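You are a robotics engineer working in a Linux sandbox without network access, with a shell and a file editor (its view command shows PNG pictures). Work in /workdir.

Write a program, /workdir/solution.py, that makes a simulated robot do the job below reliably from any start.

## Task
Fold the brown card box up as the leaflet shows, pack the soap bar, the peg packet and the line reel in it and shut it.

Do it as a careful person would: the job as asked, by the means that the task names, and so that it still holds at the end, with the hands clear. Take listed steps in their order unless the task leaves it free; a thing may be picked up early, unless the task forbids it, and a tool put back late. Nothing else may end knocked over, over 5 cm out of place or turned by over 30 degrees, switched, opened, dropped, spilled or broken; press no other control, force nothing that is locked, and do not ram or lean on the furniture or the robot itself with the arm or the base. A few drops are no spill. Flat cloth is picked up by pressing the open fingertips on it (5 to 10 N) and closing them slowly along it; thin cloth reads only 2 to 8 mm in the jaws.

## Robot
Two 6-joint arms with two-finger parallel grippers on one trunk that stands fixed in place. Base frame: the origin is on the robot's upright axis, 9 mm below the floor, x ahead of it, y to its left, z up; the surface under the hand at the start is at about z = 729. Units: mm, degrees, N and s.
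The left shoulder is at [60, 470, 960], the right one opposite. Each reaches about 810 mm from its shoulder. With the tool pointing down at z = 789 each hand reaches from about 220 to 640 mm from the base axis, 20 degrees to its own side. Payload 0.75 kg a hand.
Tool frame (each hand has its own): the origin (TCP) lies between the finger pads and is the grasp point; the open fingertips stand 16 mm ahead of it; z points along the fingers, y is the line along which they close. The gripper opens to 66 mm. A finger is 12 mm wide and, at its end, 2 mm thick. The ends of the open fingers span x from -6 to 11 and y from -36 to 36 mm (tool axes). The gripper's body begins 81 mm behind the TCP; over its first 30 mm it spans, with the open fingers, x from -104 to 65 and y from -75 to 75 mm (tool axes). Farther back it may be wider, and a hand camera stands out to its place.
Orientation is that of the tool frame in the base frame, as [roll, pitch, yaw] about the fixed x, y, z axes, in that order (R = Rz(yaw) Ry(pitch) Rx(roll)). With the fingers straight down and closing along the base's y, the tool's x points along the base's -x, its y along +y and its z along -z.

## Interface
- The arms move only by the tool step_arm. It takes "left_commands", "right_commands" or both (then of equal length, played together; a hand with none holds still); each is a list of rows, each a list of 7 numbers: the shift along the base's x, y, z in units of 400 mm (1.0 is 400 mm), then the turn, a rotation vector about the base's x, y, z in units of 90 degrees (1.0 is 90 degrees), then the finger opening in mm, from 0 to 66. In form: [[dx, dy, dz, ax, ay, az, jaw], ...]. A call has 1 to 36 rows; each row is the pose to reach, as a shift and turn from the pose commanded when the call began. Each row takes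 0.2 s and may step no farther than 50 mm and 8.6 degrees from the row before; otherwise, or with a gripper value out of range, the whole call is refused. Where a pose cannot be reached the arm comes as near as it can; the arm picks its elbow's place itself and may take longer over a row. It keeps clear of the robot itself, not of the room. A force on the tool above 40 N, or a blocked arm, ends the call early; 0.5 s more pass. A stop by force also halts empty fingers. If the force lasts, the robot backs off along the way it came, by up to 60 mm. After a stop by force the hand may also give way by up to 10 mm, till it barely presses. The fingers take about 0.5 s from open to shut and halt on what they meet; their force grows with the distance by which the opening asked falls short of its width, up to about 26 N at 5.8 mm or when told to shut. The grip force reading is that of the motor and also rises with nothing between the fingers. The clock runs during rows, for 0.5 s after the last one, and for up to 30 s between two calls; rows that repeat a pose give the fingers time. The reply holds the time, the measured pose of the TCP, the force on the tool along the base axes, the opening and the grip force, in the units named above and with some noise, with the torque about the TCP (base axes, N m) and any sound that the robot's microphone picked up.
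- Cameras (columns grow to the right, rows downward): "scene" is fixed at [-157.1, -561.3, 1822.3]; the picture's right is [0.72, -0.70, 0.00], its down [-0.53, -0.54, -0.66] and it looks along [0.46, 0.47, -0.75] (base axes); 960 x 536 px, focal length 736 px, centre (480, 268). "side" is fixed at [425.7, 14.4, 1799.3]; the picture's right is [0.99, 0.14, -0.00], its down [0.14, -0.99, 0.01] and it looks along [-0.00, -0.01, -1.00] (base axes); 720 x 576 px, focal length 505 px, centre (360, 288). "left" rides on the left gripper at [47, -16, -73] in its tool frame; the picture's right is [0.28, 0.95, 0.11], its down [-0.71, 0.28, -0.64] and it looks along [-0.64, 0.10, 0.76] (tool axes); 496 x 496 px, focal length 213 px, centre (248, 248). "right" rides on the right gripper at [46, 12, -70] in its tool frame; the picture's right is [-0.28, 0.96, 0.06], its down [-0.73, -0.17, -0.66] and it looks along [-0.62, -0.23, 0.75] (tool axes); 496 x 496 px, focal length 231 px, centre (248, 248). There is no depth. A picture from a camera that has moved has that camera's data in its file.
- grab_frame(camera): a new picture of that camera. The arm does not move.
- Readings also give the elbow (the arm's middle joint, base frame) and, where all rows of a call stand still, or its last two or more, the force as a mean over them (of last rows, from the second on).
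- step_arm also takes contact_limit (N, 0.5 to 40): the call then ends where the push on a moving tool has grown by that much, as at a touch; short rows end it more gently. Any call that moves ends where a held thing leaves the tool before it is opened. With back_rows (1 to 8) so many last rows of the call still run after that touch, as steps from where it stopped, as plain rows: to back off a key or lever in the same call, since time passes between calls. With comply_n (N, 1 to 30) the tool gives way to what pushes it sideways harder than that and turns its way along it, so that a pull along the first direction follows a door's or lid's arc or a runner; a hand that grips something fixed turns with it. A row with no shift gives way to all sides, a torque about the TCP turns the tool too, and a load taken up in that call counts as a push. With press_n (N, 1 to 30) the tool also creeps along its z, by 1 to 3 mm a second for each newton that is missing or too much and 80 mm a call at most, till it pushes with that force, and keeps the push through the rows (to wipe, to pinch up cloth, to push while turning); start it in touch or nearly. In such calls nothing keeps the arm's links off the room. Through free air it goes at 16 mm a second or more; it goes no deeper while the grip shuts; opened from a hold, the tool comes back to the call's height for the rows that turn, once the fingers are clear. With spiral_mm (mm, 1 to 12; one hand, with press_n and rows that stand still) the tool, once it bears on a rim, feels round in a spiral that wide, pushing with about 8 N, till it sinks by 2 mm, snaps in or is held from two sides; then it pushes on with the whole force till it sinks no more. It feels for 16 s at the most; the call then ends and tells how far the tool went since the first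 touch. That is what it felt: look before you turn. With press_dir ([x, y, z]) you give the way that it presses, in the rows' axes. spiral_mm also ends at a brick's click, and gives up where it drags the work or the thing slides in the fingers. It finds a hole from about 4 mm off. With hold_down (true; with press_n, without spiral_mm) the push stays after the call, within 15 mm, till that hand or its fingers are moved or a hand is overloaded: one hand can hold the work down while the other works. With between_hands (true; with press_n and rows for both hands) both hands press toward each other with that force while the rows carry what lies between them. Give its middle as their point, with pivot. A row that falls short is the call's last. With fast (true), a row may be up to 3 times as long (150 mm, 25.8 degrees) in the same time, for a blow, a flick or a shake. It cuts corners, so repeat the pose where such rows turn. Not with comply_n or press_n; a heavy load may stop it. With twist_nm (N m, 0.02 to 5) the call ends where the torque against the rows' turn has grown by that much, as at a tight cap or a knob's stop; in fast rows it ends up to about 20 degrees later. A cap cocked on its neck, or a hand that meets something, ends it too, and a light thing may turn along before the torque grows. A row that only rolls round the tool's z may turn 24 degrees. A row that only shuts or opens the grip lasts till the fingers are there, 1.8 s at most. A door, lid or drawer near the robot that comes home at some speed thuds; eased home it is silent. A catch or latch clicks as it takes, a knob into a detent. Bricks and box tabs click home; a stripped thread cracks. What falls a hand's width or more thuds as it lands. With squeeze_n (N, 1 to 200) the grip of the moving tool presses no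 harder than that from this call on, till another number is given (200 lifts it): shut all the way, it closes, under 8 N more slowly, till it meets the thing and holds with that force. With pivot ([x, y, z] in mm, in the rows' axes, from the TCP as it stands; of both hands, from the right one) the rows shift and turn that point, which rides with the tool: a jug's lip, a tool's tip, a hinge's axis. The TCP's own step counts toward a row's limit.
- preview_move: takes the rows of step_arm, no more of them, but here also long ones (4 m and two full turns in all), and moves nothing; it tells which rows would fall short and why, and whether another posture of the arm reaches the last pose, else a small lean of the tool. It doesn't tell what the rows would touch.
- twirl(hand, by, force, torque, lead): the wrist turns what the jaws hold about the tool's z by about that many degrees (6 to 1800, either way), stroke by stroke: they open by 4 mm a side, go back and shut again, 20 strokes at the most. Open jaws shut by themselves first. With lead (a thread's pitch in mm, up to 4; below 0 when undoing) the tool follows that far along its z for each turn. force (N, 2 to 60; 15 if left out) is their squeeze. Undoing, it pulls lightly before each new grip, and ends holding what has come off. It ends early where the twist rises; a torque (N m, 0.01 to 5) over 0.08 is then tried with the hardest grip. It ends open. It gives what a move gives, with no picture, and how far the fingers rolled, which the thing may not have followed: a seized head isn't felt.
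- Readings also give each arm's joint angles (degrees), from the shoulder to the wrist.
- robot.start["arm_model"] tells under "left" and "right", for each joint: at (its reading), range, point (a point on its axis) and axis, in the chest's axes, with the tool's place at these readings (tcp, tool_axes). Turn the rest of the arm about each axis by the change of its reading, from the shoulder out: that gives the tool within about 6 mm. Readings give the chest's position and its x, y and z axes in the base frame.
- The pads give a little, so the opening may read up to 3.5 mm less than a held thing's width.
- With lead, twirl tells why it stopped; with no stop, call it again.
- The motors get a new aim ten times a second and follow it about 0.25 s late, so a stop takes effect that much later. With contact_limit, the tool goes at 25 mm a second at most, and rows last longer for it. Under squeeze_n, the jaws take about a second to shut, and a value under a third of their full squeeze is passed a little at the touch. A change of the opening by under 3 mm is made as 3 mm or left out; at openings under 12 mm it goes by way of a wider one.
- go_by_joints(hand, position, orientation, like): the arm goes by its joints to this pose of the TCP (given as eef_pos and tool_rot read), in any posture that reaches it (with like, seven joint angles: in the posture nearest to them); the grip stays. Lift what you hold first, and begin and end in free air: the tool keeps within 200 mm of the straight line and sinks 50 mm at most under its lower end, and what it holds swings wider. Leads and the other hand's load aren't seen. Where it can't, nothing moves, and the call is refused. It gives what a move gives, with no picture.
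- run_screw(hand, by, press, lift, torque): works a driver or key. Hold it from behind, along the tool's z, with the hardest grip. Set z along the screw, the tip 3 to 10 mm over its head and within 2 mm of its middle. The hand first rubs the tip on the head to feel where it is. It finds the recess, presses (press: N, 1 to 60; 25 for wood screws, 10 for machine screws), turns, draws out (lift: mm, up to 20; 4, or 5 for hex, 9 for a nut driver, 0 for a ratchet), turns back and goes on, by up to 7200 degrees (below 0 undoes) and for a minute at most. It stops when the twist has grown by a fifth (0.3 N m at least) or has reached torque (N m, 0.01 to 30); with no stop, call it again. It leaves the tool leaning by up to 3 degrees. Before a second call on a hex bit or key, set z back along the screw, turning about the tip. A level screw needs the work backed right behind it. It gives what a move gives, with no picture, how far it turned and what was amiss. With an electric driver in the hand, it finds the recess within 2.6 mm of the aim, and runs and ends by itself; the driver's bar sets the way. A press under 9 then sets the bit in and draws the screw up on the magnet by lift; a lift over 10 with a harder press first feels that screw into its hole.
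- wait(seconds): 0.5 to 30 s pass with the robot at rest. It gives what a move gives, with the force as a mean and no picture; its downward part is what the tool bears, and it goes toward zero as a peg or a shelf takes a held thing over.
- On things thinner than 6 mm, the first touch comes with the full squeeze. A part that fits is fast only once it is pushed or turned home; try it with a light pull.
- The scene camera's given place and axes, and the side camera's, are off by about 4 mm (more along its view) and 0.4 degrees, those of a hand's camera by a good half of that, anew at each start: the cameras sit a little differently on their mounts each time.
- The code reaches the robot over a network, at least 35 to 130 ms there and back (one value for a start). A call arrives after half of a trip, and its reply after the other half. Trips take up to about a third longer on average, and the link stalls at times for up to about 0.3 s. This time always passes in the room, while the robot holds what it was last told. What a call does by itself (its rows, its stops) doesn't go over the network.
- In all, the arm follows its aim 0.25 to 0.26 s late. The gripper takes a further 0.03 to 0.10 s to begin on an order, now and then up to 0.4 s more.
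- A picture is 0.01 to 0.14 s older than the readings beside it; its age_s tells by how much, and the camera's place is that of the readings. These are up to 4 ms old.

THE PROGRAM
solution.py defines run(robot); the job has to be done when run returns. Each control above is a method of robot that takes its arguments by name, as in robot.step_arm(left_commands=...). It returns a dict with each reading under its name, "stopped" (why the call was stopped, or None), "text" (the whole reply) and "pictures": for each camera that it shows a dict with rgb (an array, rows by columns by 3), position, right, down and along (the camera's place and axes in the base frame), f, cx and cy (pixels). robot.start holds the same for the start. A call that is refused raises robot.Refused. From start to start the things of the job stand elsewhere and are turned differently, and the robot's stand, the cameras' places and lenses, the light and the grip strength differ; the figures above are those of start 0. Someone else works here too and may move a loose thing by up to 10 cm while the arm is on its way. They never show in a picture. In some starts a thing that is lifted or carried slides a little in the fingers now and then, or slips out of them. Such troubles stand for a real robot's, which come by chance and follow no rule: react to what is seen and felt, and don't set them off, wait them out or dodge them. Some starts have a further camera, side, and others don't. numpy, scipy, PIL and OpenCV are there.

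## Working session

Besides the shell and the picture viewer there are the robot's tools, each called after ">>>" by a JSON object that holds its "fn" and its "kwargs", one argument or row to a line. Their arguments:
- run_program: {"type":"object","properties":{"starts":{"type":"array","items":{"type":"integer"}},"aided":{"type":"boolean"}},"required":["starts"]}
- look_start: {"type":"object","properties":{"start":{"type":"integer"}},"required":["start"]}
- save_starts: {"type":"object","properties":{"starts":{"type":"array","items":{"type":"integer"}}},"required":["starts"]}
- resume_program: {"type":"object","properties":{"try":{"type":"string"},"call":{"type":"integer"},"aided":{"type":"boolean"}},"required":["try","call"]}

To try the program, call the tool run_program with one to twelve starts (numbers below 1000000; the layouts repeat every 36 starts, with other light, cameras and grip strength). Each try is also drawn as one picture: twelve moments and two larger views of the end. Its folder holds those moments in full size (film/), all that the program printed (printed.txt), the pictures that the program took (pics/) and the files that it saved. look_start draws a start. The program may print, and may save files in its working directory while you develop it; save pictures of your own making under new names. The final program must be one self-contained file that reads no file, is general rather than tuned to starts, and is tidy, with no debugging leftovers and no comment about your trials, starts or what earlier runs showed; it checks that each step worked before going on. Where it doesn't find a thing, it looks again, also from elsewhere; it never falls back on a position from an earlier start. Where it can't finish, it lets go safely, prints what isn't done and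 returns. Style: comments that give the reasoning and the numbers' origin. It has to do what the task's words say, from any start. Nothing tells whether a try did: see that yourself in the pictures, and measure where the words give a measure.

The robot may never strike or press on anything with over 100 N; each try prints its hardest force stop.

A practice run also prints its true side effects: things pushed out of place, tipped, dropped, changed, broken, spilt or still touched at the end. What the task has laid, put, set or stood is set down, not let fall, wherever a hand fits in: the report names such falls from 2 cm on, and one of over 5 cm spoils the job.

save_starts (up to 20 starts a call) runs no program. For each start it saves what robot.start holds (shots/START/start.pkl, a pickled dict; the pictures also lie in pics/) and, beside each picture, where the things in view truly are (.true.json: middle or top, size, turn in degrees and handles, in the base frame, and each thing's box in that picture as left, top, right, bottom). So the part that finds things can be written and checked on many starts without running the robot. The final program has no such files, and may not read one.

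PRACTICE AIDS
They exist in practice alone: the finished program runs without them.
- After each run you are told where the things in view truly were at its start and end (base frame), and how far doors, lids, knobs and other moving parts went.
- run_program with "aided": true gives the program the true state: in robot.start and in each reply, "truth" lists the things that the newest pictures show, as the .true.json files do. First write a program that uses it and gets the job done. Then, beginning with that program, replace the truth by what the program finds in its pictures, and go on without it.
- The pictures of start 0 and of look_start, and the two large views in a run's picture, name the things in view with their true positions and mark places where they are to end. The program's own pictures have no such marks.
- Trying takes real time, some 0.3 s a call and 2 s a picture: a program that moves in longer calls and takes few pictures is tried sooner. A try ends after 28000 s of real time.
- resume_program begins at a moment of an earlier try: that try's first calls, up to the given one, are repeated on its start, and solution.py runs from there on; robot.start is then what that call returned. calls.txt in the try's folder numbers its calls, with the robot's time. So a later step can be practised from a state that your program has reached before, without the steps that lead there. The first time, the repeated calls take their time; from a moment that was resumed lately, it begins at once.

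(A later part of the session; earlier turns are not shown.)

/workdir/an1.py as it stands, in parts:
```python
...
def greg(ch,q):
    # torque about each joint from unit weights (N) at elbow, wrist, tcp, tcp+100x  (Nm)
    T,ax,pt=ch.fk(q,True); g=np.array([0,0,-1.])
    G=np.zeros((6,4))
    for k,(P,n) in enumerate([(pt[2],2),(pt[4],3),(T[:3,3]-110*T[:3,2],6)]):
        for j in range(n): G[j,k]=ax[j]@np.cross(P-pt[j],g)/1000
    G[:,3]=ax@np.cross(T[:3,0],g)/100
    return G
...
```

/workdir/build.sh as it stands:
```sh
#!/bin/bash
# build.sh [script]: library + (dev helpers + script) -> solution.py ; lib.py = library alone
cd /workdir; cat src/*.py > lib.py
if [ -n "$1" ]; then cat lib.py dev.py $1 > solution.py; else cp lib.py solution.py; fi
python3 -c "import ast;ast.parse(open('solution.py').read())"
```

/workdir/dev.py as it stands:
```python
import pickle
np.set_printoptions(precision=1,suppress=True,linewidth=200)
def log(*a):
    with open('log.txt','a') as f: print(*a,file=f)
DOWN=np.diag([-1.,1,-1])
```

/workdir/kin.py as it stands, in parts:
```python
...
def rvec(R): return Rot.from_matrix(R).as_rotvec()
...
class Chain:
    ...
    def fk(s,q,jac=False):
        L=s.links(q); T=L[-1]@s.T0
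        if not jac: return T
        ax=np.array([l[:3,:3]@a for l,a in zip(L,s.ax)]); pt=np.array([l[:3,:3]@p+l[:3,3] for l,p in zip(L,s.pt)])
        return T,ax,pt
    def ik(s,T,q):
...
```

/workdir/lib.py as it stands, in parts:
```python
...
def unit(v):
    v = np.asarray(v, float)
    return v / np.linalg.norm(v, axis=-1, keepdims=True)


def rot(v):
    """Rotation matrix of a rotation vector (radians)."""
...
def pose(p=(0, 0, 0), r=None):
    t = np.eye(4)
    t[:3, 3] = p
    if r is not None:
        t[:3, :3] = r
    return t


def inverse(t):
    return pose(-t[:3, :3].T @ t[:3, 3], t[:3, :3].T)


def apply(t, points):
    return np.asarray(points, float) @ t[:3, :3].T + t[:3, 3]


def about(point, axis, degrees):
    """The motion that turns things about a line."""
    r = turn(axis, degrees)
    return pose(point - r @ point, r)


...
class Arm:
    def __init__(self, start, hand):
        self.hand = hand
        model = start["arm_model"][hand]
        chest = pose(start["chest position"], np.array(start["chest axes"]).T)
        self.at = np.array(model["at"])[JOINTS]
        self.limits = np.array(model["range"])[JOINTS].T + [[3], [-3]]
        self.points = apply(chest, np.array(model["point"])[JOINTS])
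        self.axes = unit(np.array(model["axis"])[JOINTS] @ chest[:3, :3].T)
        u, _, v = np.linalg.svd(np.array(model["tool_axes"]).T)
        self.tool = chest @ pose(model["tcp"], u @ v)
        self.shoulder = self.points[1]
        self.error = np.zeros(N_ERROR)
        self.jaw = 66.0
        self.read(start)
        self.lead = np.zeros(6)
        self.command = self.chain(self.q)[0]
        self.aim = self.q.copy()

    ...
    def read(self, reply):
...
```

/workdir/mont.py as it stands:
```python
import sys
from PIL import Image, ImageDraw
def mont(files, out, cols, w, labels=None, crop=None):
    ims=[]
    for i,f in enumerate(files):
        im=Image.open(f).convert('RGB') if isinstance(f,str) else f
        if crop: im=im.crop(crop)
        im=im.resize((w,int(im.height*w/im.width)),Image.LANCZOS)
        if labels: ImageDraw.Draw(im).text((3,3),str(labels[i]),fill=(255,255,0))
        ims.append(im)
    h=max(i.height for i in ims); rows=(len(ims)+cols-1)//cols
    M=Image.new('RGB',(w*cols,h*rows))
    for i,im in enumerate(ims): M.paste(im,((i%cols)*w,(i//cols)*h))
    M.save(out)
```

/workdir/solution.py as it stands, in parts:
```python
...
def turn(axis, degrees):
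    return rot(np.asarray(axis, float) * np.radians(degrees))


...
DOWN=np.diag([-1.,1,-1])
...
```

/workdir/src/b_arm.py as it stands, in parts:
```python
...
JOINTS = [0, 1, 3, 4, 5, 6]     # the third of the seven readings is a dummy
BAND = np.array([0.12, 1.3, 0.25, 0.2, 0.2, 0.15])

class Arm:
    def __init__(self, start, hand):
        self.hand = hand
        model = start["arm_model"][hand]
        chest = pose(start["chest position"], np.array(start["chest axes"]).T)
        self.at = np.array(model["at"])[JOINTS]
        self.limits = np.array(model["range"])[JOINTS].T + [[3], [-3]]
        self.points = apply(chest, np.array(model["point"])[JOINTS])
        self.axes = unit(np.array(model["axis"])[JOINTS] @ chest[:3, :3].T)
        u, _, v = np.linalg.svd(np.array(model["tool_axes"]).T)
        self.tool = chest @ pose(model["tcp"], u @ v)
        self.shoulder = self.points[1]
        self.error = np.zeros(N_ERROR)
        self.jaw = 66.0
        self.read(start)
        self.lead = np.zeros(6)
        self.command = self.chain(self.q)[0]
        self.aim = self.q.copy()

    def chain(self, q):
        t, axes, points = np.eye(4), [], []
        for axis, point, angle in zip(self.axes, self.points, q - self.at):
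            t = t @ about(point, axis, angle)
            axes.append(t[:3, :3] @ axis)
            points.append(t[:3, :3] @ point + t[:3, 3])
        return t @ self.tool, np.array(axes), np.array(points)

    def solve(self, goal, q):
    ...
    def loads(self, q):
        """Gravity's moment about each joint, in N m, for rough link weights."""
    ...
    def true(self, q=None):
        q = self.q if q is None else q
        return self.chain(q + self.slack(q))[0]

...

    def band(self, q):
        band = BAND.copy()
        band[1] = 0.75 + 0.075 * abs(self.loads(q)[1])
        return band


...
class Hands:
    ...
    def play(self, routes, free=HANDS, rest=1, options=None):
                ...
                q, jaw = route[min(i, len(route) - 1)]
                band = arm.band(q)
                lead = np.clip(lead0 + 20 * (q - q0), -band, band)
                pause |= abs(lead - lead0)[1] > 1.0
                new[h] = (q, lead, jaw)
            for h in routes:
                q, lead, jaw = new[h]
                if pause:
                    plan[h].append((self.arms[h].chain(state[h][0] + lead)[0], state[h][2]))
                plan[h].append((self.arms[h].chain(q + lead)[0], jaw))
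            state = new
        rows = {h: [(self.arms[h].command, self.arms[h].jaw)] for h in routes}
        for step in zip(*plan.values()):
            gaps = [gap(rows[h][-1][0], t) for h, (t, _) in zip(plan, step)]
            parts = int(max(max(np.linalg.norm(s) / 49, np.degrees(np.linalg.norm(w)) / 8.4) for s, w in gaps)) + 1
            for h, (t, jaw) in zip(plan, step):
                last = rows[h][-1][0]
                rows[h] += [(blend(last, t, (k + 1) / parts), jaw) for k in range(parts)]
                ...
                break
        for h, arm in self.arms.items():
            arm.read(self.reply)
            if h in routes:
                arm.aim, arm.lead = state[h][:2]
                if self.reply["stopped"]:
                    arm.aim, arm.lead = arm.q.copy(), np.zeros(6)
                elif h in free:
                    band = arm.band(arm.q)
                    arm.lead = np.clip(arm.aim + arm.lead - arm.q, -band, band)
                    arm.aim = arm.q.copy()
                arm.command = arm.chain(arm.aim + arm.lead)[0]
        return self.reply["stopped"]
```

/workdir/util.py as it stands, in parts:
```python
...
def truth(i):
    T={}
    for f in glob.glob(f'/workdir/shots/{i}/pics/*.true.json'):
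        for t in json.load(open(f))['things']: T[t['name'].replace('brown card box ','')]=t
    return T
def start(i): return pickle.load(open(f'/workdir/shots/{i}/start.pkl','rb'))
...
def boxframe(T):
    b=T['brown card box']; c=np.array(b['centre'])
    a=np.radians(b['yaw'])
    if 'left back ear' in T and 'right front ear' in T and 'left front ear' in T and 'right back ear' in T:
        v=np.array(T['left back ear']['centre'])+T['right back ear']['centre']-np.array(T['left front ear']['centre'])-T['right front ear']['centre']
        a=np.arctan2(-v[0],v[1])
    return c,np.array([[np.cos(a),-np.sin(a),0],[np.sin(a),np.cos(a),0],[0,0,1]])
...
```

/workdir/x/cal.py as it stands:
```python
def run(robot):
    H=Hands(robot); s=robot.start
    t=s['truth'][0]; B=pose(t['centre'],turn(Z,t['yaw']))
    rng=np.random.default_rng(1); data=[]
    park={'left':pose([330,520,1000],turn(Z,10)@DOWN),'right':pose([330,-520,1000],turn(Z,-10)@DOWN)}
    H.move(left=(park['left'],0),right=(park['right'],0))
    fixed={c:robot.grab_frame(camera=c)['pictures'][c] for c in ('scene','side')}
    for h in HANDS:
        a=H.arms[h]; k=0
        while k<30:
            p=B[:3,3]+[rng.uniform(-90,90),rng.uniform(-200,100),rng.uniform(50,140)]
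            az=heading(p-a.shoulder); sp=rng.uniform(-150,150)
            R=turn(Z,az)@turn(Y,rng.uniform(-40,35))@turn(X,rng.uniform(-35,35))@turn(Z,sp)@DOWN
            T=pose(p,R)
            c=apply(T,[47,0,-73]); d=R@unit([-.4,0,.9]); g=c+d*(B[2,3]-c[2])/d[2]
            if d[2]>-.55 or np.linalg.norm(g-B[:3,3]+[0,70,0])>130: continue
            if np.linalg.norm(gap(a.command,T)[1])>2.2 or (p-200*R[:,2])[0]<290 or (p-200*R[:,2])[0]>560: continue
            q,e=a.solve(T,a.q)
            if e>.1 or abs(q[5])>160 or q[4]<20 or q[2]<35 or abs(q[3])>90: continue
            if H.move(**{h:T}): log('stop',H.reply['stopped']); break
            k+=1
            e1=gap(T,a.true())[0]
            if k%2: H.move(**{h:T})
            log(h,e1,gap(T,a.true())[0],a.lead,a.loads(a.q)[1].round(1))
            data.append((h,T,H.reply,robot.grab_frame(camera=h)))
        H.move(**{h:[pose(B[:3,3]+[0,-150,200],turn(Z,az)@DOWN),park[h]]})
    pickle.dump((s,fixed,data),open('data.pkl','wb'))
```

```bash
cd /workdir; cat > an2.py <<'E'
from an1 import *
from scipy.optimize import least_squares
S=[]
for f in sorted(glob.glob('runs/005_*/data.pkl')):
    s,fixed,data=pickle.load(open(f,'rb'))
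    for hh in ('left','right'):
        ch=Chain(s,hh); D=[]; prev=None; lead=np.zeros(6)
        for h,T,r,p in data:
            if h!=hh: continue
            q=np.array(r[h+'_joint angles'])[J]; q,_=ch.ik(read(r,h),q); qc,_=ch.ik(T,q)
            if h+'_mean force' not in r or q[2]<25: break
            if prev is not None:
                qs=[ch.ik(pose((T[:3,3]*(1-a)+a*prev[:3,3]),rot(a*rvec(prev[:3,:3]@T[:3,:3].T))@T[:3,:3]),q+(qp-q)*a)[0] for a in np.linspace(1,0,6)]
                b=np.array([.2,1.3,.4,.3,.3,.3])
                for d in np.diff(qs,axis=0): lead=np.clip(lead+d,-b,b)
                F,ax,pt=ch.fk(q,True); Jm=np.c_[np.cross(ax,F[:3,3]-pt),ax*57.3].T/57.3
                D.append((np.r_[F[:3,3]-T[:3,3],57.3*rvec(F[:3,:3]@T[:3,:3].T)],Jm,lead/b,greg(ch,q),T[:3,:3]))
            prev=T; qp=q
        q=ch.at; F,ax,pt=ch.fk(q,True); Jm=np.c_[np.cross(ax,F[:3,3]-pt),ax*57.3].T/57.3
        if len(D)>8: S.append((f,hh,s,D[1:],Jm,greg(ch,q)))
def res(x):
    m=np.r_[8,5,8,x[12]]
    return np.concatenate([np.array([(e-np.r_[x[14+6*i:17+6*i],R@x[17+6*i:20+6*i]]-Jm@(-(x[:6]+np.eye(6)[1]*x[13]*(G@m))*sg+x[6:12]*(G@m)))*[1,1,.7,4,4,4] for e,Jm,sg,G,R in t[3]]).ravel() for i,t in enumerate(S)])
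x=least_squares(lambda x:np.r_[res(x),.01*x],np.r_[np.zeros(12),-8,0,np.zeros(6*len(S))],loss='soft_l1').x
print(x[:6],x[6:12],x[12:14],res(x).reshape(-1,6).std(0)/[1,1,.7,4,4,4])
for i,t in enumerate(S): print(t[0][9:17],t[1],t[2][t[1]+'_tool_rot'],x[14+6*i:20+6*i],-t[4]@(x[6:12]*(t[5]@np.r_[8,5,8,x[12]]))*[1,1,1,-1,1,-1])
E
python3 an2.py
```

```text
[0.14 0.57 0.3  0.12 0.13 0.2 ] [-0.    0.16  0.1   0.47  0.56  1.16] [-7.9   0.06] [0.87 0.92 2.26 0.22 0.2  0.14]
start0/d left [179.4, -0.3, 180.0] [ 0.47 -0.45 10.59  1.1  -0.78 -0.01] [ 0.53 -0.56 13.12  1.37 -1.03 -0.  ]
start0/d right [-179.7, -0.6, -179.9] [ 0.7   0.81  7.43 -0.7  -0.96 -0.01] [ 0.54  0.36  9.33 -0.93 -1.1  -0.  ]
start13/ left [179.4, -0.6, 180.0] [ 0.66 -0.4   8.9   0.88 -0.97  0.02] [ 0.96 -0.78 10.95  1.05 -1.16  0.  ]
start16/ left [179.5, -0.5, 179.9] [ 0.85 -0.62  9.7   0.9  -0.91  0.08] [ 1.17 -1.03 12.08  1.14 -1.19  0.  ]
start16/ right [-179.6, -0.7, -180.0] [ 1.06  1.    8.   -0.8  -1.05 -0.02] [ 0.96  0.68 10.71 -0.96 -1.22 -0.  ]
start24/ left [179.4, -0.4, -180.0] [ 0.07  0.53 10.19  0.97 -0.85 -0.01] [ 0.06  0.09 12.79  1.35 -1.02 -0.  ]
start3/d left [179.4, -0.6, -180.0] [ 1.34 -0.82  9.23  0.85 -0.96  0.03] [ 1.42 -1.26 11.69  1.11 -1.18  0.  ]
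start3/d right [-179.3, -0.4, 180.0] [-0.07 -0.1   6.2  -0.99 -0.67 -0.01] [-0.2  -0.56  9.58 -1.24 -0.76  0.  ]
start5/d left [179.4, -0.5, 179.9] [ 0.28 -0.18  8.44  0.86 -0.93 -0.04] [ 0.54 -0.38 10.25  1.   -1.14  0.  ]
start5/d right [-179.7, -0.5, -179.9] [ 0.68  0.81  7.61 -0.77 -0.87  0.04] [ 0.53  0.35  9.1  -0.92 -1.09 -0.  ]
```

```bash
cd /workdir; python3 - <<'E'
s=open('src/b_arm.py').read()
s=s.replace("BAND = np.array([0.12, 1.3, 0.25, 0.2, 0.2, 0.15])","""BAND = np.array([0.15, 0.65, 0.33, 0.15, 0.17, 0.2])
STICK = np.array([0.08, 0.25, 0.2, 0.3, 0.3, 0.3])
SAG = np.array([0, 0.16, 0.1, 0.47, 0.56, 1.16])""")
s=s.replace("band[1] = 0.75 + 0.075 * abs(self.loads(q)[1])","band[1] += 0.07 * abs(self.loads(q)[1])")
s=s.replace("""        self.lead = np.zeros(6)
        self.command = self.chain(self.q)[0]""","""        self.lead = 0.18 * SAG * self.loads(self.q)
        self.command = self.order(self.q, self.lead)""")
s=s.replace("""    def band(self, q):""","""    def order(self, q, lead):
        return self.chain(q + lead - SAG * self.loads(q))[0]

    def band(self, q):""")
s=s.replace("self.arms[h].chain(state[h][0] + lead)[0]","self.arms[h].order(state[h][0], lead)").replace("self.arms[h].chain(q + lead)[0]","self.arms[h].order(q, lead)").replace("arm.chain(arm.aim + arm.lead)[0]","arm.order(arm.aim, arm.lead)")
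s=s.replace("band = arm.band(arm.q)\n","band = arm.band(arm.q) + STICK\n")
open('src/b_arm.py','w').write(s)
s=open('x/cal.py').read()
s=s.replace("[pose(B[:3,3]+[0,-150,200],turn(Z,az)@DOWN),park[h]]","park[h]")
open('x/cal.py','w').write(s)
E
cat > fake.py <<'E'
# kinematic stand-in: python3 fake.py START [START..]  (checks reach/syntax only)
import sys,os,runpy,pickle,json,glob,numpy as np,traceback
sys.path.insert(0,'/workdir'); import lib
from scipy.spatial.transform import Rotation
class Fake:
    class Refused(Exception): pass
    def __init__(s,i):
        s.start=pickle.load(open(f'/workdir/shots/{i}/start.pkl','rb')); T={}
        for f in sorted(glob.glob(f'/workdir/shots/{i}/pics/*.true.json'))[::-1]:
            for t in json.load(open(f))['things']: T[t['name']]=t
        s.start['truth']=list(T.values()); s.r=dict(s.start); s.a={h:lib.Arm(s.start,h) for h in lib.HANDS}; s.n=0
    def step_arm(s,**k):
        s.r=dict(s.r); s.n+=1
        for h,a in s.a.items():
            rows=k.get(h+'_commands')
            if not rows: continue
            assert len(rows)<=36
            d=np.diff(np.array([[0]*7]+rows),axis=0)
            assert np.linalg.norm(d[:,:3],axis=1).max()*400<=50 and np.linalg.norm(d[:,3:6],axis=1).max()*90<=13
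            c=a.command
            for r in rows:
                a.command=lib.pose(c[:3,3]+400*np.array(r[:3]),lib.rot(np.array(r[3:6])*np.pi/2)@c[:3,:3])
                q,m=a.solve(a.command,a.q); q=q+lib.SAG*a.loads(q); b=a.band(q); a.q=np.clip(a.q,q-b,q+b)
            T=a.chain(a.q)[0]
            s.r.update({h+'_eef_pos':T[:3,3],h+'_tool_rot':Rotation.from_matrix(T[:3,:3]).as_euler('xyz',degrees=True),h+'_joint angles':np.insert(a.q,2,0),h+'_finger_gap':r[6]})
        s.r['t']+=.2*len(k.get('left_commands') or k['right_commands'])+.6
        return s.r
    def wait(s,**k): return s.r
    def grab_frame(s,camera): return {'pictures':{camera:s.start['pictures'][camera]},'truth':s.start['truth']}
os.makedirs('/tmp/fk',exist_ok=True); os.chdir('/tmp/fk')
for i in sys.argv[1:]:
    open('log.txt','w'); r=Fake(i)
    try: runpy.run_path('/workdir/solution.py')['run'](r); print(i,'ok',r.n,round(r.r['t']))
    except Exception: print(i,traceback.format_exc()[-700:])
E
./build.sh x/cal.py; python3 fake.py 18 26
```

```text
18 ok 94 231
26 ok 93 220
```

>>> {"fn": "run_program", "kwargs": {
  "starts": [18,26],
  "aided": true
}}

```text
start 18: the program ran to its end; ended at 235 s after 156 calls; force stops 0; side effects: none; picture: runs/009_start18/film.png
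truly, at the start (base frame, mm): brown card box middle [392.0, 46.0, 720.0], turned -4.0 degrees; soap bar middle [319.0, -212.0, 734.0], turned 91.0 degrees; brown card box inside top [392.0, 48.0, 721.0], turned -4.0 degrees; peg packet middle [422.0, -238.0, 734.0], turned -42.0 degrees; line reel middle [489.0, -291.0, 734.0], turned 123.0 degrees; small white tray middle [406.0, -248.0, 725.0], turned -103.0 degrees; brown card box inner wall middle [381.0, -126.0, 720.0], turned to -0.0 degrees (shut 90.0, open 0.0); brown card box left side middle [270.0, 54.0, 720.0], turned to 0.0 degrees (shut 90.0, open 0.0); brown card box wall top middle [382.0, -97.0, 720.0], turned to -0.0 degrees (shut 90.0, open 0.0); brown card box back wall middle [399.0, 161.0, 720.0], turned to -0.0 degrees (shut 90.0, open 0.0); brown card box left back ear middle [278.0, 168.0, 720.0], turned to 0.0 degrees (shut 90.0, open 0.0); brown card box front wall middle [384.0, -69.0, 720.0], turned to -0.0 degrees (shut 90.0, open 0.0); brown card box left front ear middle [263.0, -61.0, 720.0], turned to -0.0 degrees (shut 90.0, open 0.0); brown card box right side middle [514.0, 38.0, 720.0], turned to 0.0 degrees (shut 90.0, open 0.0); brown card box right front ear middle [506.0, -77.0, 720.0], turned to -0.0 degrees (shut 90.0, open 0.0); brown card box right back ear middle [521.0, 152.0, 720.0], turned to 0.0 degrees (shut 90.0, open 0.0)
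truly, at the end (base frame, mm): brown card box middle [392.0, 46.0, 720.0], turned -4.0 degrees; soap bar middle [319.0, -212.0, 734.0], turned 91.0 degrees; brown card box inside top [392.0, 48.0, 721.0], turned -4.0 degrees; peg packet middle [422.0, -238.0, 734.0], turned -42.0 degrees; line reel middle [489.0, -291.0, 734.0], turned 123.0 degrees; brown card box lid flap middle [413.0, 375.0, 720.0], turned to 0.0 degrees (shut 90.0, open 0.0); brown card box left lid wing middle [295.0, 280.0, 720.0], turned to 0.0 degrees (shut 90.0, open 0.0); brown card box lid middle [406.0, 270.0, 720.0], turned to 0.0 degrees (shut 90.0, open 0.0); small white tray middle [406.0, -248.0, 725.0], turned -103.0 degrees; brown card box right lid wing middle [518.0, 266.0, 720.0], turned to 0.0 degrees (shut 90.0, open 0.0)
truly, parts that move: brown card box inner wall turns from 90 (shut) to 0 (open) degrees: -0 at the start, -0 to -0 on the way, -0 at the end; brown card box left side turns from 90 (shut) to 0 (open) degrees: 0 at the start, 0 to 0 on the way, 0 at the end; brown card box wall top turns from 90 (shut) to 0 (open) degrees: -0 at the start, -0 to -0 on the way, -0 at the end; brown card box back wall turns from 90 (shut) to 0 (open) degrees: -0 at the start, -0 to -0 on the way, -0 at the end; brown card box left back ear turns from 90 (shut) to 0 (open) degrees: 0 at the start, 0 to 0 on the way, 0 at the end; brown card box front wall turns from 90 (shut) to 0 (open) degrees: -0 at the start, -0 to -0 on the way, -0 at the end; brown card box left front ear turns from 90 (shut) to 0 (open) degrees: -0 at the start, -0 to -0 on the way, -0 at the end; brown card box right side turns from 90 (shut) to 0 (open) degrees: 0 at the start, 0 to 0 on the way, 0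 at the end

start 26: the program ran to its end; ended at 237 s after 155 calls; force stops 0; side effects: none; picture: runs/009_start26/film.png
truly, at the start (base frame, mm): brown card box middle [412.0, 63.0, 725.0], turned -13.0 degrees; soap bar middle [555.0, -265.0, 739.0], turned 93.0 degrees; brown card box inside top [412.0, 65.0, 726.0], turned -13.0 degrees; peg packet middle [454.0, -265.0, 739.0], turned 112.0 degrees; line reel middle [373.0, -250.0, 739.0], turned -163.0 degrees; small white tray middle [475.0, -260.0, 730.0], turned 85.0 degrees; brown card box left side middle [293.0, 91.0, 725.0], turned to 0.0 degrees (shut 90.0, open 0.0); brown card box inner wall middle [374.0, -104.0, 725.0], turned to -0.0 degrees (shut 90.0, open 0.0); brown card box left front ear middle [267.0, -22.0, 725.0], turned to -0.0 degrees (shut 90.0, open 0.0); brown card box front wall middle [386.0, -48.0, 725.0], turned to -0.0 degrees (shut 90.0, open 0.0); brown card box left back ear middle [318.0, 202.0, 725.0], turned to 0.0 degrees (shut 90.0, open 0.0); brown card box back wall middle [437.0, 175.0, 725.0], turned to -0.0 degrees (shut 90.0, open 0.0); brown card box wall top middle [380.0, -77.0, 725.0], turned to -0.0 degrees (shut 90.0, open 0.0); brown card box right side middle [531.0, 36.0, 725.0], turned to 0.0 degrees (shut 90.0, open 0.0); brown card box right front ear middle [505.0, -76.0, 725.0], turned to -0.0 degrees (shut 90.0, open 0.0); brown card box right back ear middle [556.0, 148.0, 725.0], turned to 0.0 degrees (shut 90.0, open 0.0)
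truly, at the end (base frame, mm): brown card box middle [412.0, 63.0, 725.0], turned -13.0 degrees; soap bar middle [555.0, -265.0, 739.0], turned 93.0 degrees; brown card box inside top [412.0, 65.0, 726.0], turned -13.0 degrees; peg packet middle [454.0, -265.0, 739.0], turned 112.0 degrees; line reel middle [373.0, -250.0, 739.0], turned -163.0 degrees; brown card box lid flap middle [485.0, 385.0, 725.0], turned to 0.0 degrees (shut 90.0, open 0.0); brown card box left lid wing middle [353.0, 310.0, 725.0], turned to 0.0 degrees (shut 90.0, open 0.0); brown card box lid middle [462.0, 282.0, 725.0], turned to 0.0 degrees (shut 90.0, open 0.0); small white tray middle [475.0, -260.0, 730.0], turned 85.0 degrees; brown card box left back ear middle [318.0, 202.0, 725.0], turned to 0.0 degrees (shut 90.0, open 0.0); brown card box right lid wing middle [572.0, 261.0, 725.0], turned to 0.0 degrees (shut 90.0, open 0.0)
truly, parts that move: brown card box left side turns from 90 (shut) to 0 (open) degrees: 0 at the start, 0 to 0 on the way, 0 at the end; brown card box inner wall turns from 90 (shut) to 0 (open) degrees: -0 at the start, -0 to -0 on the way, -0 at the end; brown card box left front ear turns from 90 (shut) to 0 (open) degrees: -0 at the start, -0 to -0 on the way, -0 at the end; brown card box front wall turns from 90 (shut) to 0 (open) degrees: -0 at the start, -0 to -0 on the way, -0 at the end; brown card box left back ear turns from 90 (shut) to 0 (open) degrees: 0 at the start, 0 to 0 on the way, 0 at the end; brown card box back wall turns from 90 (shut) to 0 (open) degrees: -0 at the start, -0 to -0 on the way, -0 at the end; brown card box wall top turns from 90 (shut) to 0 (open) degrees: -0 at the start, -0 to -0 on the way, -0 at the end;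 brown card box right side turns from 90 (shut) to 0 (open) degrees: 0 at the start, 0 to 0 on the way, 0 at the end
```

```bash
cd /workdir; sed -n '1,8p;31,38p' runs/009_start18/log.txt
```

```text
left [-0.1 -1.  -2.8] [ 0.8 -0.7 -1.7] [-0.1 -1.4 -0.2 -0.   0.5  0. ] 7.2
left [-0.4  0.3 -0.1] [-0.4  0.3 -0.1] [ 0.2  1.1 -0.1 -0.4 -0.2  0.1] 9.0
left [ 0.3  0.5 -1. ] [-0.7  0.7 -0.6] [ 0.1 -1.3 -0.3  0.3 -0.  -0.4] 8.3
left [-0.6  1.4 -2.1] [-0.6  1.4 -2.1] [ 0.2  1.2 -0.5  0.1 -0.1  0.2] 9.4
left [ 0.1  0.4 -1.1] [ 0.4  0.6 -1.5] [ 0.2 -1.4  0.4 -0.1 -0.1  0.2] 8.8
left [ 0.8  2.1 -0.7] [ 0.8  2.1 -0.7] [ 0.2  1.3 -0.5 -0.1 -0.2  0.5] 9.0
left [-0.7 -1.7 -0.6] [ 0.  -0.5 -0.2] [-0.1 -1.4  0.5 -0.3  0.   0.5] 8.6
left [-1.5  0.3 -0.6] [-1.5  0.3 -0.6] [ 0.1  1.3 -0.5 -0.1 -0.2 -0.1] 9.1
right [-0.9  0.7 -1.2] [-0.1  0.2 -0.9] [-0.2 -1.5  0.5 -0.2 -0.4 -0.3] 9.2
right [-0.2  0.4 -0.3] [-0.2  0.4 -0.3] [-0.2 -1.2  0.4  0.4 -0.2 -0.4] 6.4
right [ 0.1 -1.2 -1.6] [ 0.  -0.9 -1. ] [ 0.2 -1.5  0.5  0.4 -0.5 -0.3] 9.1
right [-0.1 -0.1 -0.7] [-0.1 -0.1 -0.7] [-0.2 -1.2  0.3  0.4  0.1 -0.2] 7.2
right [-1.2 -2.6 -3.8] [-0.1  1.  -0. ] [ 0.  -0.1 -0.3 -0.   0.4 -0.2] 8.6
right [ 0.9 -0.4  0.2] [ 0.9 -0.4  0.2] [ 0.1  1.   0.2 -0.4 -0.3 -0.1] 9.8
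right [2.3 1.2 2.2] [1.2 0.3 0.9] [ 0.2 -1.2  0.5 -0.4 -0.5  0.5] 7.4
right [ 0.5 -0.3 -2.3] [ 0.5 -0.3 -2.3] [ 0.1 -1.4 -0.2  0.4  0.2 -0.5] 6.9
```

```bash
cd /workdir
python3 - <<'E'
from mont import *
import glob
f=sorted(glob.glob('runs/009_start26/pics/*.png'))[6:]
mont([f[1],f[7],f[33],f[40]],'v/a.png',2,900,crop=(0,0,496,300))
E
```

```text
(no output)
```

View /workdir/v/a.png

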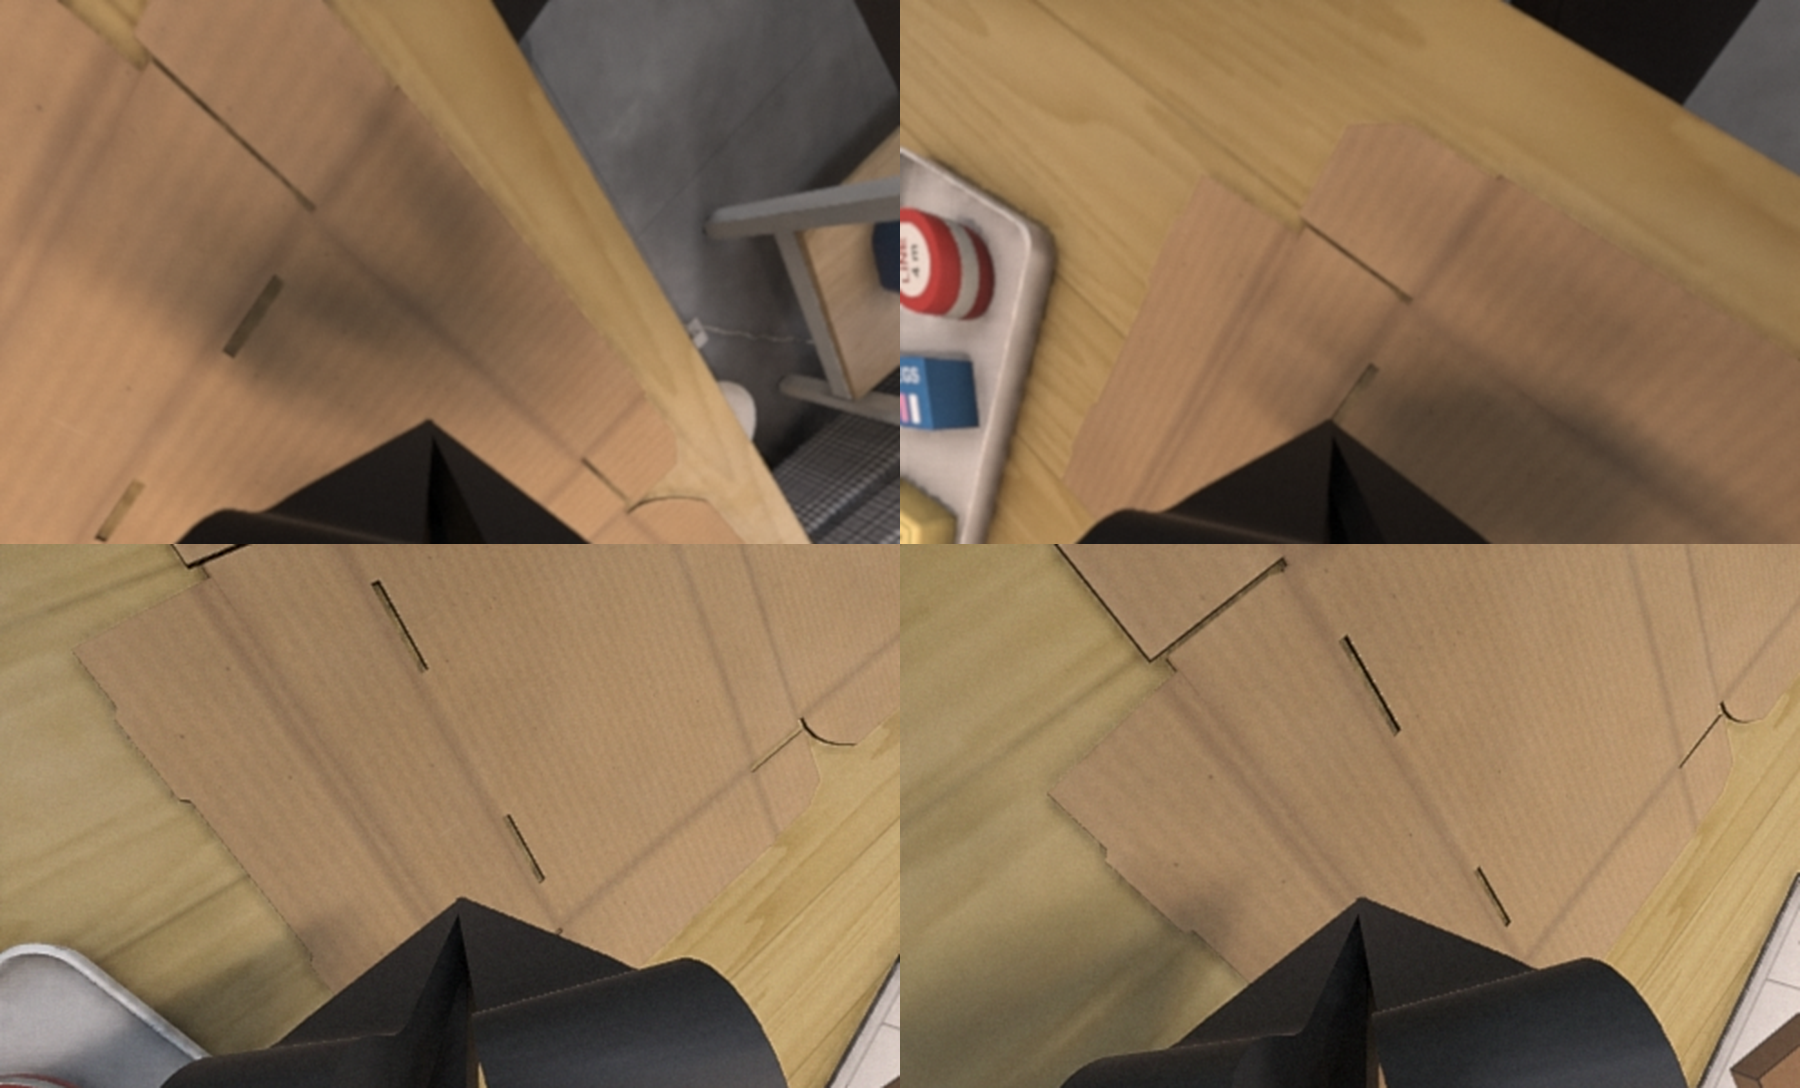

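```bash
cd /workdir; cat > src/c_model.py <<'E'
# ---------------------------------------------------------------- the blank

CARD = 2.8
HALF_U, HALF_V, WALL = 96.6, 89.1, 51.1
EAR_V = 85.7


def mirrored(half):
    return half + [(-u, v) for u, v in half[::-1]]


def die_cut():
    """name: (parent, point of the crease, its axis, outline), in the flat blank's frame."""
    cut = {
        "base": (None, (0, 0), X, mirrored([(96.6, -89.1), (96.6, 89.1)])),
        "front": ("base", (0, -89.1), -X, mirrored([(96.8, -140.2), (96.8, -89.1)])),
        "top": ("front", (0, -140.2), -X, mirrored([(93.5, -147), (93.5, -140.2)])),
        "inner": ("top", (0, -147), -X, mirrored([(36, -196.7), (38, -200), (70, -200), (72, -196.7), (91, -196.7), (93.5, -147)])),
        "back": ("base", (0, 89.1), X, mirrored([(96.8, 89.1), (96.8, 140.2)])),
        "lid": ("back", (0, 140.2), X, mirrored([(92.1, 140.2), (92.1, 308.6)])),
        "flap": ("lid", (0, 308.6), X, mirrored([(87.5, 308.6), (75.4, 351)])),
    }
    for s in (-1, 1):
        cut["side", s] = ("base", (s * 96.6, 0), -s * Y, [(s * u, v) for u, v in [(96.6, -85.7), (147.7, -85.7), (147.7, 85.7), (96.6, 85.7)]])
        cut["wing", s] = ("lid", (s * 92.1, 224), -s * Y, [(s * u, v) for u, v in [(92.1, 146), (111.6, 156), (126, 175), (135, 194.7), (135, 284.8), (92.1, 301.5)]])
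        for e in (-1, 1):
            cut["ear", s, e] = (("side", s), (s * 122, e * 85.7), e * X, [(s * u, e * v) for u, v in [(99.7, 85.7), (146, 85.7), (146, 125.5), (136, 145.5), (99.7, 145.5)]])
    return cut


CUT = die_cut()
PANELS = list(CUT)
SLOTS = [[(s * 36, -86.8), (s * 72, -86.8), (s * 72, -81.2), (s * 36, -81.2)] for s in (-1, 1)]


def inside(outline, points):
    """Which of the points (n by 2) lie in a polygon."""
    a = np.asarray(outline, float)
    b = np.roll(a, -1, 0)
    u, v = points[:, :1], points[:, 1:2]
    cross = (a[:, 1] > v) != (b[:, 1] > v)
    at = a[:, 0] + (v - a[:, 1]) * (b[:, 0] - a[:, 0]) / (b[:, 1] - a[:, 1] + 1e-12)
    return (cross & (u < at)).sum(1) % 2 == 1


def edge_samples(spacing=7):
    """Points on the cut edges and creases: panel number, place, outward normal, is it a crease."""
    rows = []
    for k, name in enumerate(PANELS):
        _, point, axis, outline = CUT[name]
        for ring in [outline] + (SLOTS if name == "base" else []):
            ring, hole = np.array(ring, float), ring is not outline
            for a, b in zip(ring, np.roll(ring, -1, 0)):
                n = int(np.linalg.norm(b - a) / spacing)
                if n == 0:
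                    continue
                places = a + (b - a) * ((np.arange(n) + 0.5) / n)[:, None]
                out = unit([b[1] - a[1], a[0] - b[0]])
                if inside(ring, places[:1] + 0.1 * out)[0] != hole:
                    out = -out
                for p in places:
                    beyond = [other for other in PANELS if other != name and inside(CUT[other][3], (p + 0.3 * out)[None])[0]]
                    if not beyond or beyond[0] == CUT[name][0]:
                        rows.append((k, *p, 0, *out, 0, bool(beyond)))
    rows = np.array(rows)
    return rows[:, 0].astype(int), rows[:, 1:4], rows[:, 4:7], rows[:, 7] > 0


EDGE_PANEL, EDGE_PLACE, EDGE_OUT, EDGE_CREASE = edge_samples()


def frames(angles):
    """Pose of each panel in the box's frame, for crease angles given by name."""
    out = {None: np.eye(4)}
    for name, (parent, point, axis, _) in CUT.items():
        angle = angles.get(name, 0)
        out[name] = out[parent] @ about(np.array([*point, 0.0]), axis, angle) if angle else out[parent]
    return out


# ---------------------------------------------------------------- pictures

class View:
    def __init__(self, picture):
        self.rgb = np.ascontiguousarray(picture["rgb"])
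        u, _, v = np.linalg.svd(np.array([picture["right"], picture["down"], picture["along"]], float).T)
        self.given = pose(picture["position"], u @ v)
        self.place = self.given.copy()
        self.f, self.centre = picture["f"], np.array([picture["cx"], picture["cy"]]) - 0.5
        r, g, b = cv2.split(np.log(self.rgb.astype(np.float32) + 12))
        self.tones = cv2.merge([(r + g + b) / 3, r - g, (r + g) / 2 - b])
        light = cv2.GaussianBlur(self.rgb[..., 0], (0, 0), 1)
        dark = (light < 0.36 * np.percentile(light, 85)).astype(np.uint8)
        self.dark = cv2.dilate(cv2.morphologyEx(dark, cv2.MORPH_OPEN, np.ones((7, 7), np.uint8)), np.ones((7, 7), np.uint8))

    def project(self, points, place=None):
        p = apply(inverse(self.place if place is None else place), points)
        return self.centre + self.f * p[..., :2] / np.maximum(p[..., 2:], 5)

    def cast(self, pixels, z):
        """Where the pixels' rays meet the level plane at height z."""
        pixels = np.asarray(pixels, float)
        rays = np.concatenate([(pixels - self.centre) / self.f, np.ones_like(pixels[..., :1])], -1) @ self.place[:3, :3].T
        return self.place[:3, 3] + rays * (z - self.place[2, 3]) / np.minimum(rays[..., 2:], -1e-3)


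def sample(image, pixels, outside=0):
    flat = pixels.reshape(len(pixels), -1, 2).astype(np.float32)
    got = cv2.remap(image, flat[..., 0], flat[..., 1], cv2.INTER_LINEAR, borderMode=cv2.BORDER_CONSTANT, borderValue=outside)
    return got.reshape(pixels.shape[:-1] + image.shape[2:])


def hidden(points, eye, panels, own=None):
    """Which points a panel hides from the eye."""
    out = np.zeros(len(points), bool)
    for k, name in enumerate(PANELS):
        back = inverse(panels[k])
        e, p = apply(back, eye), apply(back, points)
        test = np.flatnonzero((p[:, 2] * np.sign(e[2]) < -0.5) & (own != k))
        hit = p[test] + (e - p[test]) * (p[test, 2] / (p[test, 2] - e[2]))[:, None]
        out[test] |= inside(CUT[name][3], hit)
    return out


def panel_poses(box, angles):
    f = frames(angles)
    return np.array([box @ f[name] for name in PANELS])


class Edges:
    """The box's edges that a view should show, and how well the picture backs each at each sideways offset."""

    def __init__(self, view, place, panels, reach, skip=()):
        eye = place[:3, 3]
        t = panels[EDGE_PANEL]
        mid = np.einsum("nij,nj->ni", t[:, :3, :3], EDGE_PLACE) + t[:, :3, 3]
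        out, up = np.einsum("nij,nj->ni", t[:, :3, :3], EDGE_OUT), t[:, :3, 2]
        sight = unit(eye - mid)
        face = np.sign((sight * up).sum(1))
        pixel = view.project(mid, place)
        along = view.project(mid + np.cross(up, out), place) - pixel
        scale = np.linalg.norm(along, axis=1) + 1e-9
        along /= scale[:, None]
        normal = along[:, ::-1] * [1, -1]
        across = ((view.project(mid + out, place) - pixel) * normal).sum(1)
        thick = abs(((view.project(mid + up, place) - pixel) * normal).sum(1)) * CARD
        parent = panels[[PANELS.index(CUT[n][0] or n) for n in PANELS]][EDGE_PANEL][:, :3, 2]
        bent = EDGE_CREASE & ((parent * up).sum(1) < 0.94)
        rim = ~EDGE_CREASE & ((sight * out).sum(1) > 0) & (thick > 0.35)
        lift = np.where(rim, 0, face * CARD / 2)
        self.local = EDGE_PLACE + lift[:, None] * Z
        pixel = view.project(mid + up * lift[:, None], place)
        size = view.rgb.shape[1::-1]
        keep = (apply(inverse(place), mid)[:, 2] > 25) & (pixel > 3).all(1) & (pixel < np.subtract(size, 4)).all(1)
        keep &= ~np.isin(EDGE_PANEL, [PANELS.index(n) for n in skip])
        keep &= ~EDGE_CREASE | bent | ((abs(across) > 0.3) & (face > 0))
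        keep[keep] = ~hidden((mid + 2 * sight)[keep], eye, panels, EDGE_PANEL[keep])
        keep &= sample(view.dark, pixel[None], 1)[0] == 0
        self.index = np.flatnonzero(keep)
        self.view, self.reach = view, reach
        self.local, self.panel, self.pixel, self.normal = self.local[keep], EDGE_PANEL[keep], pixel[keep], normal[keep]
        self.weight = np.clip(scale[keep] * 7 / 6, 0.3, 1)
        self.offsets = np.arange(-reach, reach + 1.0)
        if not keep.any():
            self.score = np.zeros((0, len(self.offsets)))
            return
        rim, bent, crease = rim[keep], bent[keep], EDGE_CREASE[keep]
        span = np.arange(-reach - 9, reach + 10.0)
        run = np.linspace(-1, 1, 7) * np.clip(3.5 * scale[keep], 3, 7)[:, None]
        grid = self.pixel[:, None, None] + span[:, None, None] * self.normal[:, None, None] + run[:, None, :, None] * along[keep][:, None, None]
        profile = sample(view.tones, grid).mean(2)
        blind = ndimage.maximum_filter1d(sample(view.dark, grid, 1).max(2), 5, 1) > 0
        slope = ndimage.gaussian_filter1d(profile, 1.2, 1, order=1)
        step = np.sqrt(((slope / [0.016, 0.0045, 0.008]) ** 2).sum(2))
        width = np.where(crease, 1.7 * abs(across[keep]), 0.5 * thick[keep])
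        ridge = np.zeros_like(step)
        sigmas = np.array([1.0, 1.5, 2.2, 3.2])
        nearest = abs(np.log(width[:, None] / sigmas + 1e-9)).argmin(1)
        for k, sigma in enumerate(sigmas):
            line = profile[nearest == k, :, 0]
            smooth = ndimage.gaussian_filter1d(line, 0.7 * sigma, 1)
            d = int(round(2.2 * sigma))
            left, right = np.roll(smooth, d, 1) - smooth, np.roll(smooth, -d, 1) - smooth
            ridge[nearest == k] = np.maximum(0, np.minimum((left + right) / 2, 2 * np.minimum(left, right)))
        raw = np.where((crease & ~bent)[:, None], ridge / 0.022, np.where(rim[:, None], np.maximum(ridge / 0.04, np.minimum(0.6 * step, 1.5 + 0.02 * step)), step))
        raw = ndimage.gaussian_filter1d(raw, 0.6, 1)
        score = raw ** 2 / (raw ** 2 + 3) * (raw / (ndimage.maximum_filter1d(raw, 7, 1) + 1e-6)) ** 4
        self.score = np.where(blind, 0.1, score)[:, 9:-9]

    def shift(self, place, panels):
        t = panels[self.panel]
        points = np.einsum("nij,nj->ni", t[:, :3, :3], self.local) + t[:, :3, 3]
        return ((self.view.project(points, place) - self.pixel) * self.normal).sum(1)


def align(views, scene, spread, skip=(), search=True, x=None):
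    """Fit numbers x (prior: zero, give or take spread) so that the edges of scene(x) lie on those in the views.

    scene(x) gives the cameras' poses and the panels' poses.
    """
    spread = np.asarray(spread, float)
    n = len(spread)
    x = np.zeros(n) if x is None else np.asarray(x) / spread
    rng = np.random.default_rng(0)
    for reach in (36, 10, 6) if search else (10, 6):
        places, panels = scene(x * spread)
        edges = [Edges(v, p, panels, reach, skip) for v, p in zip(views, places)]
        columns = []
        for k in range(n):
            places, panels = scene((x + 0.01 * np.eye(n)[k]) * spread)
            columns.append(np.concatenate([e.shift(p, panels) for e, p in zip(edges, places)]) / 0.01)
        jac = np.array(columns).T
        score, weight = np.concatenate([e.score for e in edges]), np.concatenate([e.weight for e in edges])
        if len(score) < 10:
            return x * spread, np.diag(spread ** 2), 0.0
        offsets, rows = edges[0].offsets, np.arange(len(score))
        d = np.zeros(n)
        if reach > 10:
            crowd = rng.normal(size=(600, n))
            crowd[0] = 0
            for blur in (6, 6, 4, 4, 2.5, 2.5, 1.5, 1.5):
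                soft = ndimage.gaussian_filter1d(score, blur, 1, mode="nearest") * blur ** 0.5
                soft = (soft - soft.mean(1, keepdims=True)) * weight[:, None]
                soft[:, [0, -1]] = 0
                at = np.clip(np.rint(crowd @ jac.T).astype(int) + reach, 0, 2 * reach)
                merit = soft[rows, at].sum(1) - 0.25 * ((x + crowd) ** 2).sum(1)
                best = crowd[np.argsort(-merit)[:30]]
                shape = np.linalg.cholesky(np.linalg.inv(n * jac.T @ jac / len(jac) / blur ** 2 + 4 * np.eye(n)))
                crowd = np.r_[best, np.repeat(best, 15, 0) + rng.normal(size=(450, n)) @ shape.T]
            d = best[0]
        for sigma in {36: (3, 2.5, 2, 2), 10: (3, 2.5, 2, 2, 1.5, 1.5), 6: (1.5, 1.5, 1.2, 1.2, 1.2, 1.2)}[reach]:
            near = score * np.exp(-0.5 * ((offsets - (jac @ d)[:, None]) / sigma) ** 2)
            total = near.sum(1)
            trust = 0.5 * weight * total ** 2 / (total ** 2 + 0.3) / sigma ** 2
            info = jac.T @ (jac * trust[:, None]) + np.eye(n)
            d = np.linalg.solve(info, jac.T @ (trust * (near @ offsets) / (total + 1e-9)) - x)
        x = x + d
    support = (weight * np.minimum(total, 1)).sum() / (weight.sum() + 5)
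    return x * spread, np.linalg.inv(info) * np.outer(spread, spread), support


def nudge(t, x, centre=None):
    """Pose t shifted by x[:3] (mm) and turned by x[3:6] (degrees, base axes) about a centre."""
    centre = t[:3, 3] if centre is None else centre
    r = rot(np.radians(x[3:6]))
    return pose(centre + x[:3] - r @ centre, r) @ t


E
cat >> dev.py <<'E'
def draw(view,panels,place=None,s=2,col=(0,255,255),img=None):
    place=view.place if place is None else place
    im=cv2.resize(view.rgb,None,fx=s,fy=s,interpolation=cv2.INTER_CUBIC) if img is None else img
    e=Edges(view,place,panels,2)
    for p,sc in zip(e.pixel,e.score): cv2.circle(im,tuple(int(round(a)) for a in (p+.5)*s-.5),1,col if sc[1:4].max()>.3 else (255,0,0),-1)
    return im
E
./build.sh; cat > an4.py <<'E'
exec(open('lib.py').read()); exec(open('dev.py').read())
from mont import *
import time,util
OUT=[];ims=[]
for i in (18,26):
    s,fixed,data=pickle.load(open(f'runs/009_start{i}/data.pkl','rb'))
    c,R=util.boxframe(util.truth(i)); P=panel_poses(pose(c,R),{})
    for k,(h,T,r,fr) in enumerate(data):
        a=Arm(s,h); a.read(r); v=View(fr['pictures'][h]); t=time.time()
        tcp=a.reading[:3,3]; w=apply(a.reading,[0,0,-100])
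        x,C,sup=align([v],lambda x:([nudge(v.given,x,w)],P),[7,7,7,3,3,3])
        v.place=nudge(v.given,x,w); Tt=nudge(a.reading,x,w)
        if k%6==0: print(i,h,Tt[:3,3]-tcp,x[3:],np.sqrt(np.diag(C)),round(sup,2),round(time.time()-t,2))
        OUT.append((i,h,a.q,Tt,C,sup,w,v.place,k))
        if k%20==7: ims.append(Image.fromarray(draw(v,P)))
pickle.dump(OUT,open('cal.pkl','wb')); print(np.sort([o[5] for o in OUT])[::6].round(2).tolist())
mont(ims,'v/a.png',3,660,crop=(0,0,992,700))
E
python3 an4.py
```

```text
18 left [-0.4 -1.8 -1.8] [-0.3  1.1  2.6] [1.3 0.8 0.6 0.2 0.2 0.1] 0.71 0.03
18 left [ 4.4 -4.4 -9.2] [0.9 6.3 2.3] [0.6 0.9 0.5 0.2 0.2 0.1] 0.55 0.02
18 left [ 0.5 -2.3 -0.3] [1.  1.5 2.1] [1.1 1.  0.3 0.3 0.3 0.1] 0.65 0.02
18 left [-1.2 -1.1 -0.4] [-0.3  0.8  2.4] [1.6 1.1 0.7 0.3 0.4 0.1] 0.77 0.03
18 left [-1.3 -2.1  1.3] [0.7 0.9 2.2] [1.5 1.  1.2 0.3 0.3 0.1] 0.62 0.03
18 right [-0.5  0.8 -1.9] [ 0.7 -0.4  1.4] [1.4 1.6 0.5 0.4 0.3 0.1] 0.78 0.02
18 right [-0.5  0.3 -2.5] [-0.4 -0.1  1.5] [0.9 0.5 0.4 0.2 0.2 0.1] 0.71 0.03
18 right [-1.5 -1.  -1.1] [-0.8 -0.1  1. ] [1.9 0.4 0.8 0.1 0.3 0.1] 0.69 0.03
18 right [2.5 4.1 1.2] [-0.8  0.7  1.3] [1.4 1.6 0.9 0.5 0.3 0.1] 0.72 0.02
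18 right [-1.8  0.1 -0.3] [-1.   0.9  0.8] [2.8 2.1 1.2 0.9 1.1 0.3] 0.68 0.01
26 left [-0.8 -0.7  1. ] [-0.5  2.2  2.6] [1.1 0.6 0.6 0.1 0.2 0.1] 0.7 0.04
26 left [-3.3 -1.9  2.1] [-1.4  2.4  1.8] [1.7 0.9 0.7 0.3 0.4 0.2] 0.73 0.02
26 left [1.2 3.5 2.9] [-0.1  1.4  3.1] [0.6 0.8 0.2 0.2 0.2 0.1] 0.69 0.03
26 left [1.1 4.1 5. ] [1.2 1.3 2. ] [0.6 0.6 0.2 0.1 0.1 0.1] 0.63 0.04
26 left [0.3 3.3 5.1] [1.1 1.7 2.1] [0.5 0.5 0.2 0.1 0.1 0.1] 0.76 0.04
26 right [-0.5 -4.   3. ] [-0.2  2.  -2. ] [1.5 1.8 0.7 0.5 0.3 0.1] 0.75 0.03
26 right [ 0.5 -6.   4.6] [-0.1  1.  -3. ] [2.  0.9 1.7 0.4 0.6 0.2] 0.63 0.02
26 right [-1.  -2.6  3.4] [-0.9  1.6 -2.4] [1.1 1.1 0.6 0.4 0.3 0.1] 0.63 0.02
26 right [ 2.8 -3.5  1.4] [-0.1  2.5 -2.6] [1.5 0.5 0.5 0.1 0.5 0.1] 0.67 0.02
26 right [ 4.2 -4.2  5.5] [-0.6  2.3 -2. ] [1.7 1.3 0.9 0.4 0.4 0.2] 0.69 0.02
[0.53, 0.62, 0.64, 0.65, 0.66, 0.68, 0.68, 0.69, 0.69, 0.7, 0.71, 0.71, 0.71, 0.72, 0.72, 0.73, 0.74, 0.75, 0.76, 0.78]
```

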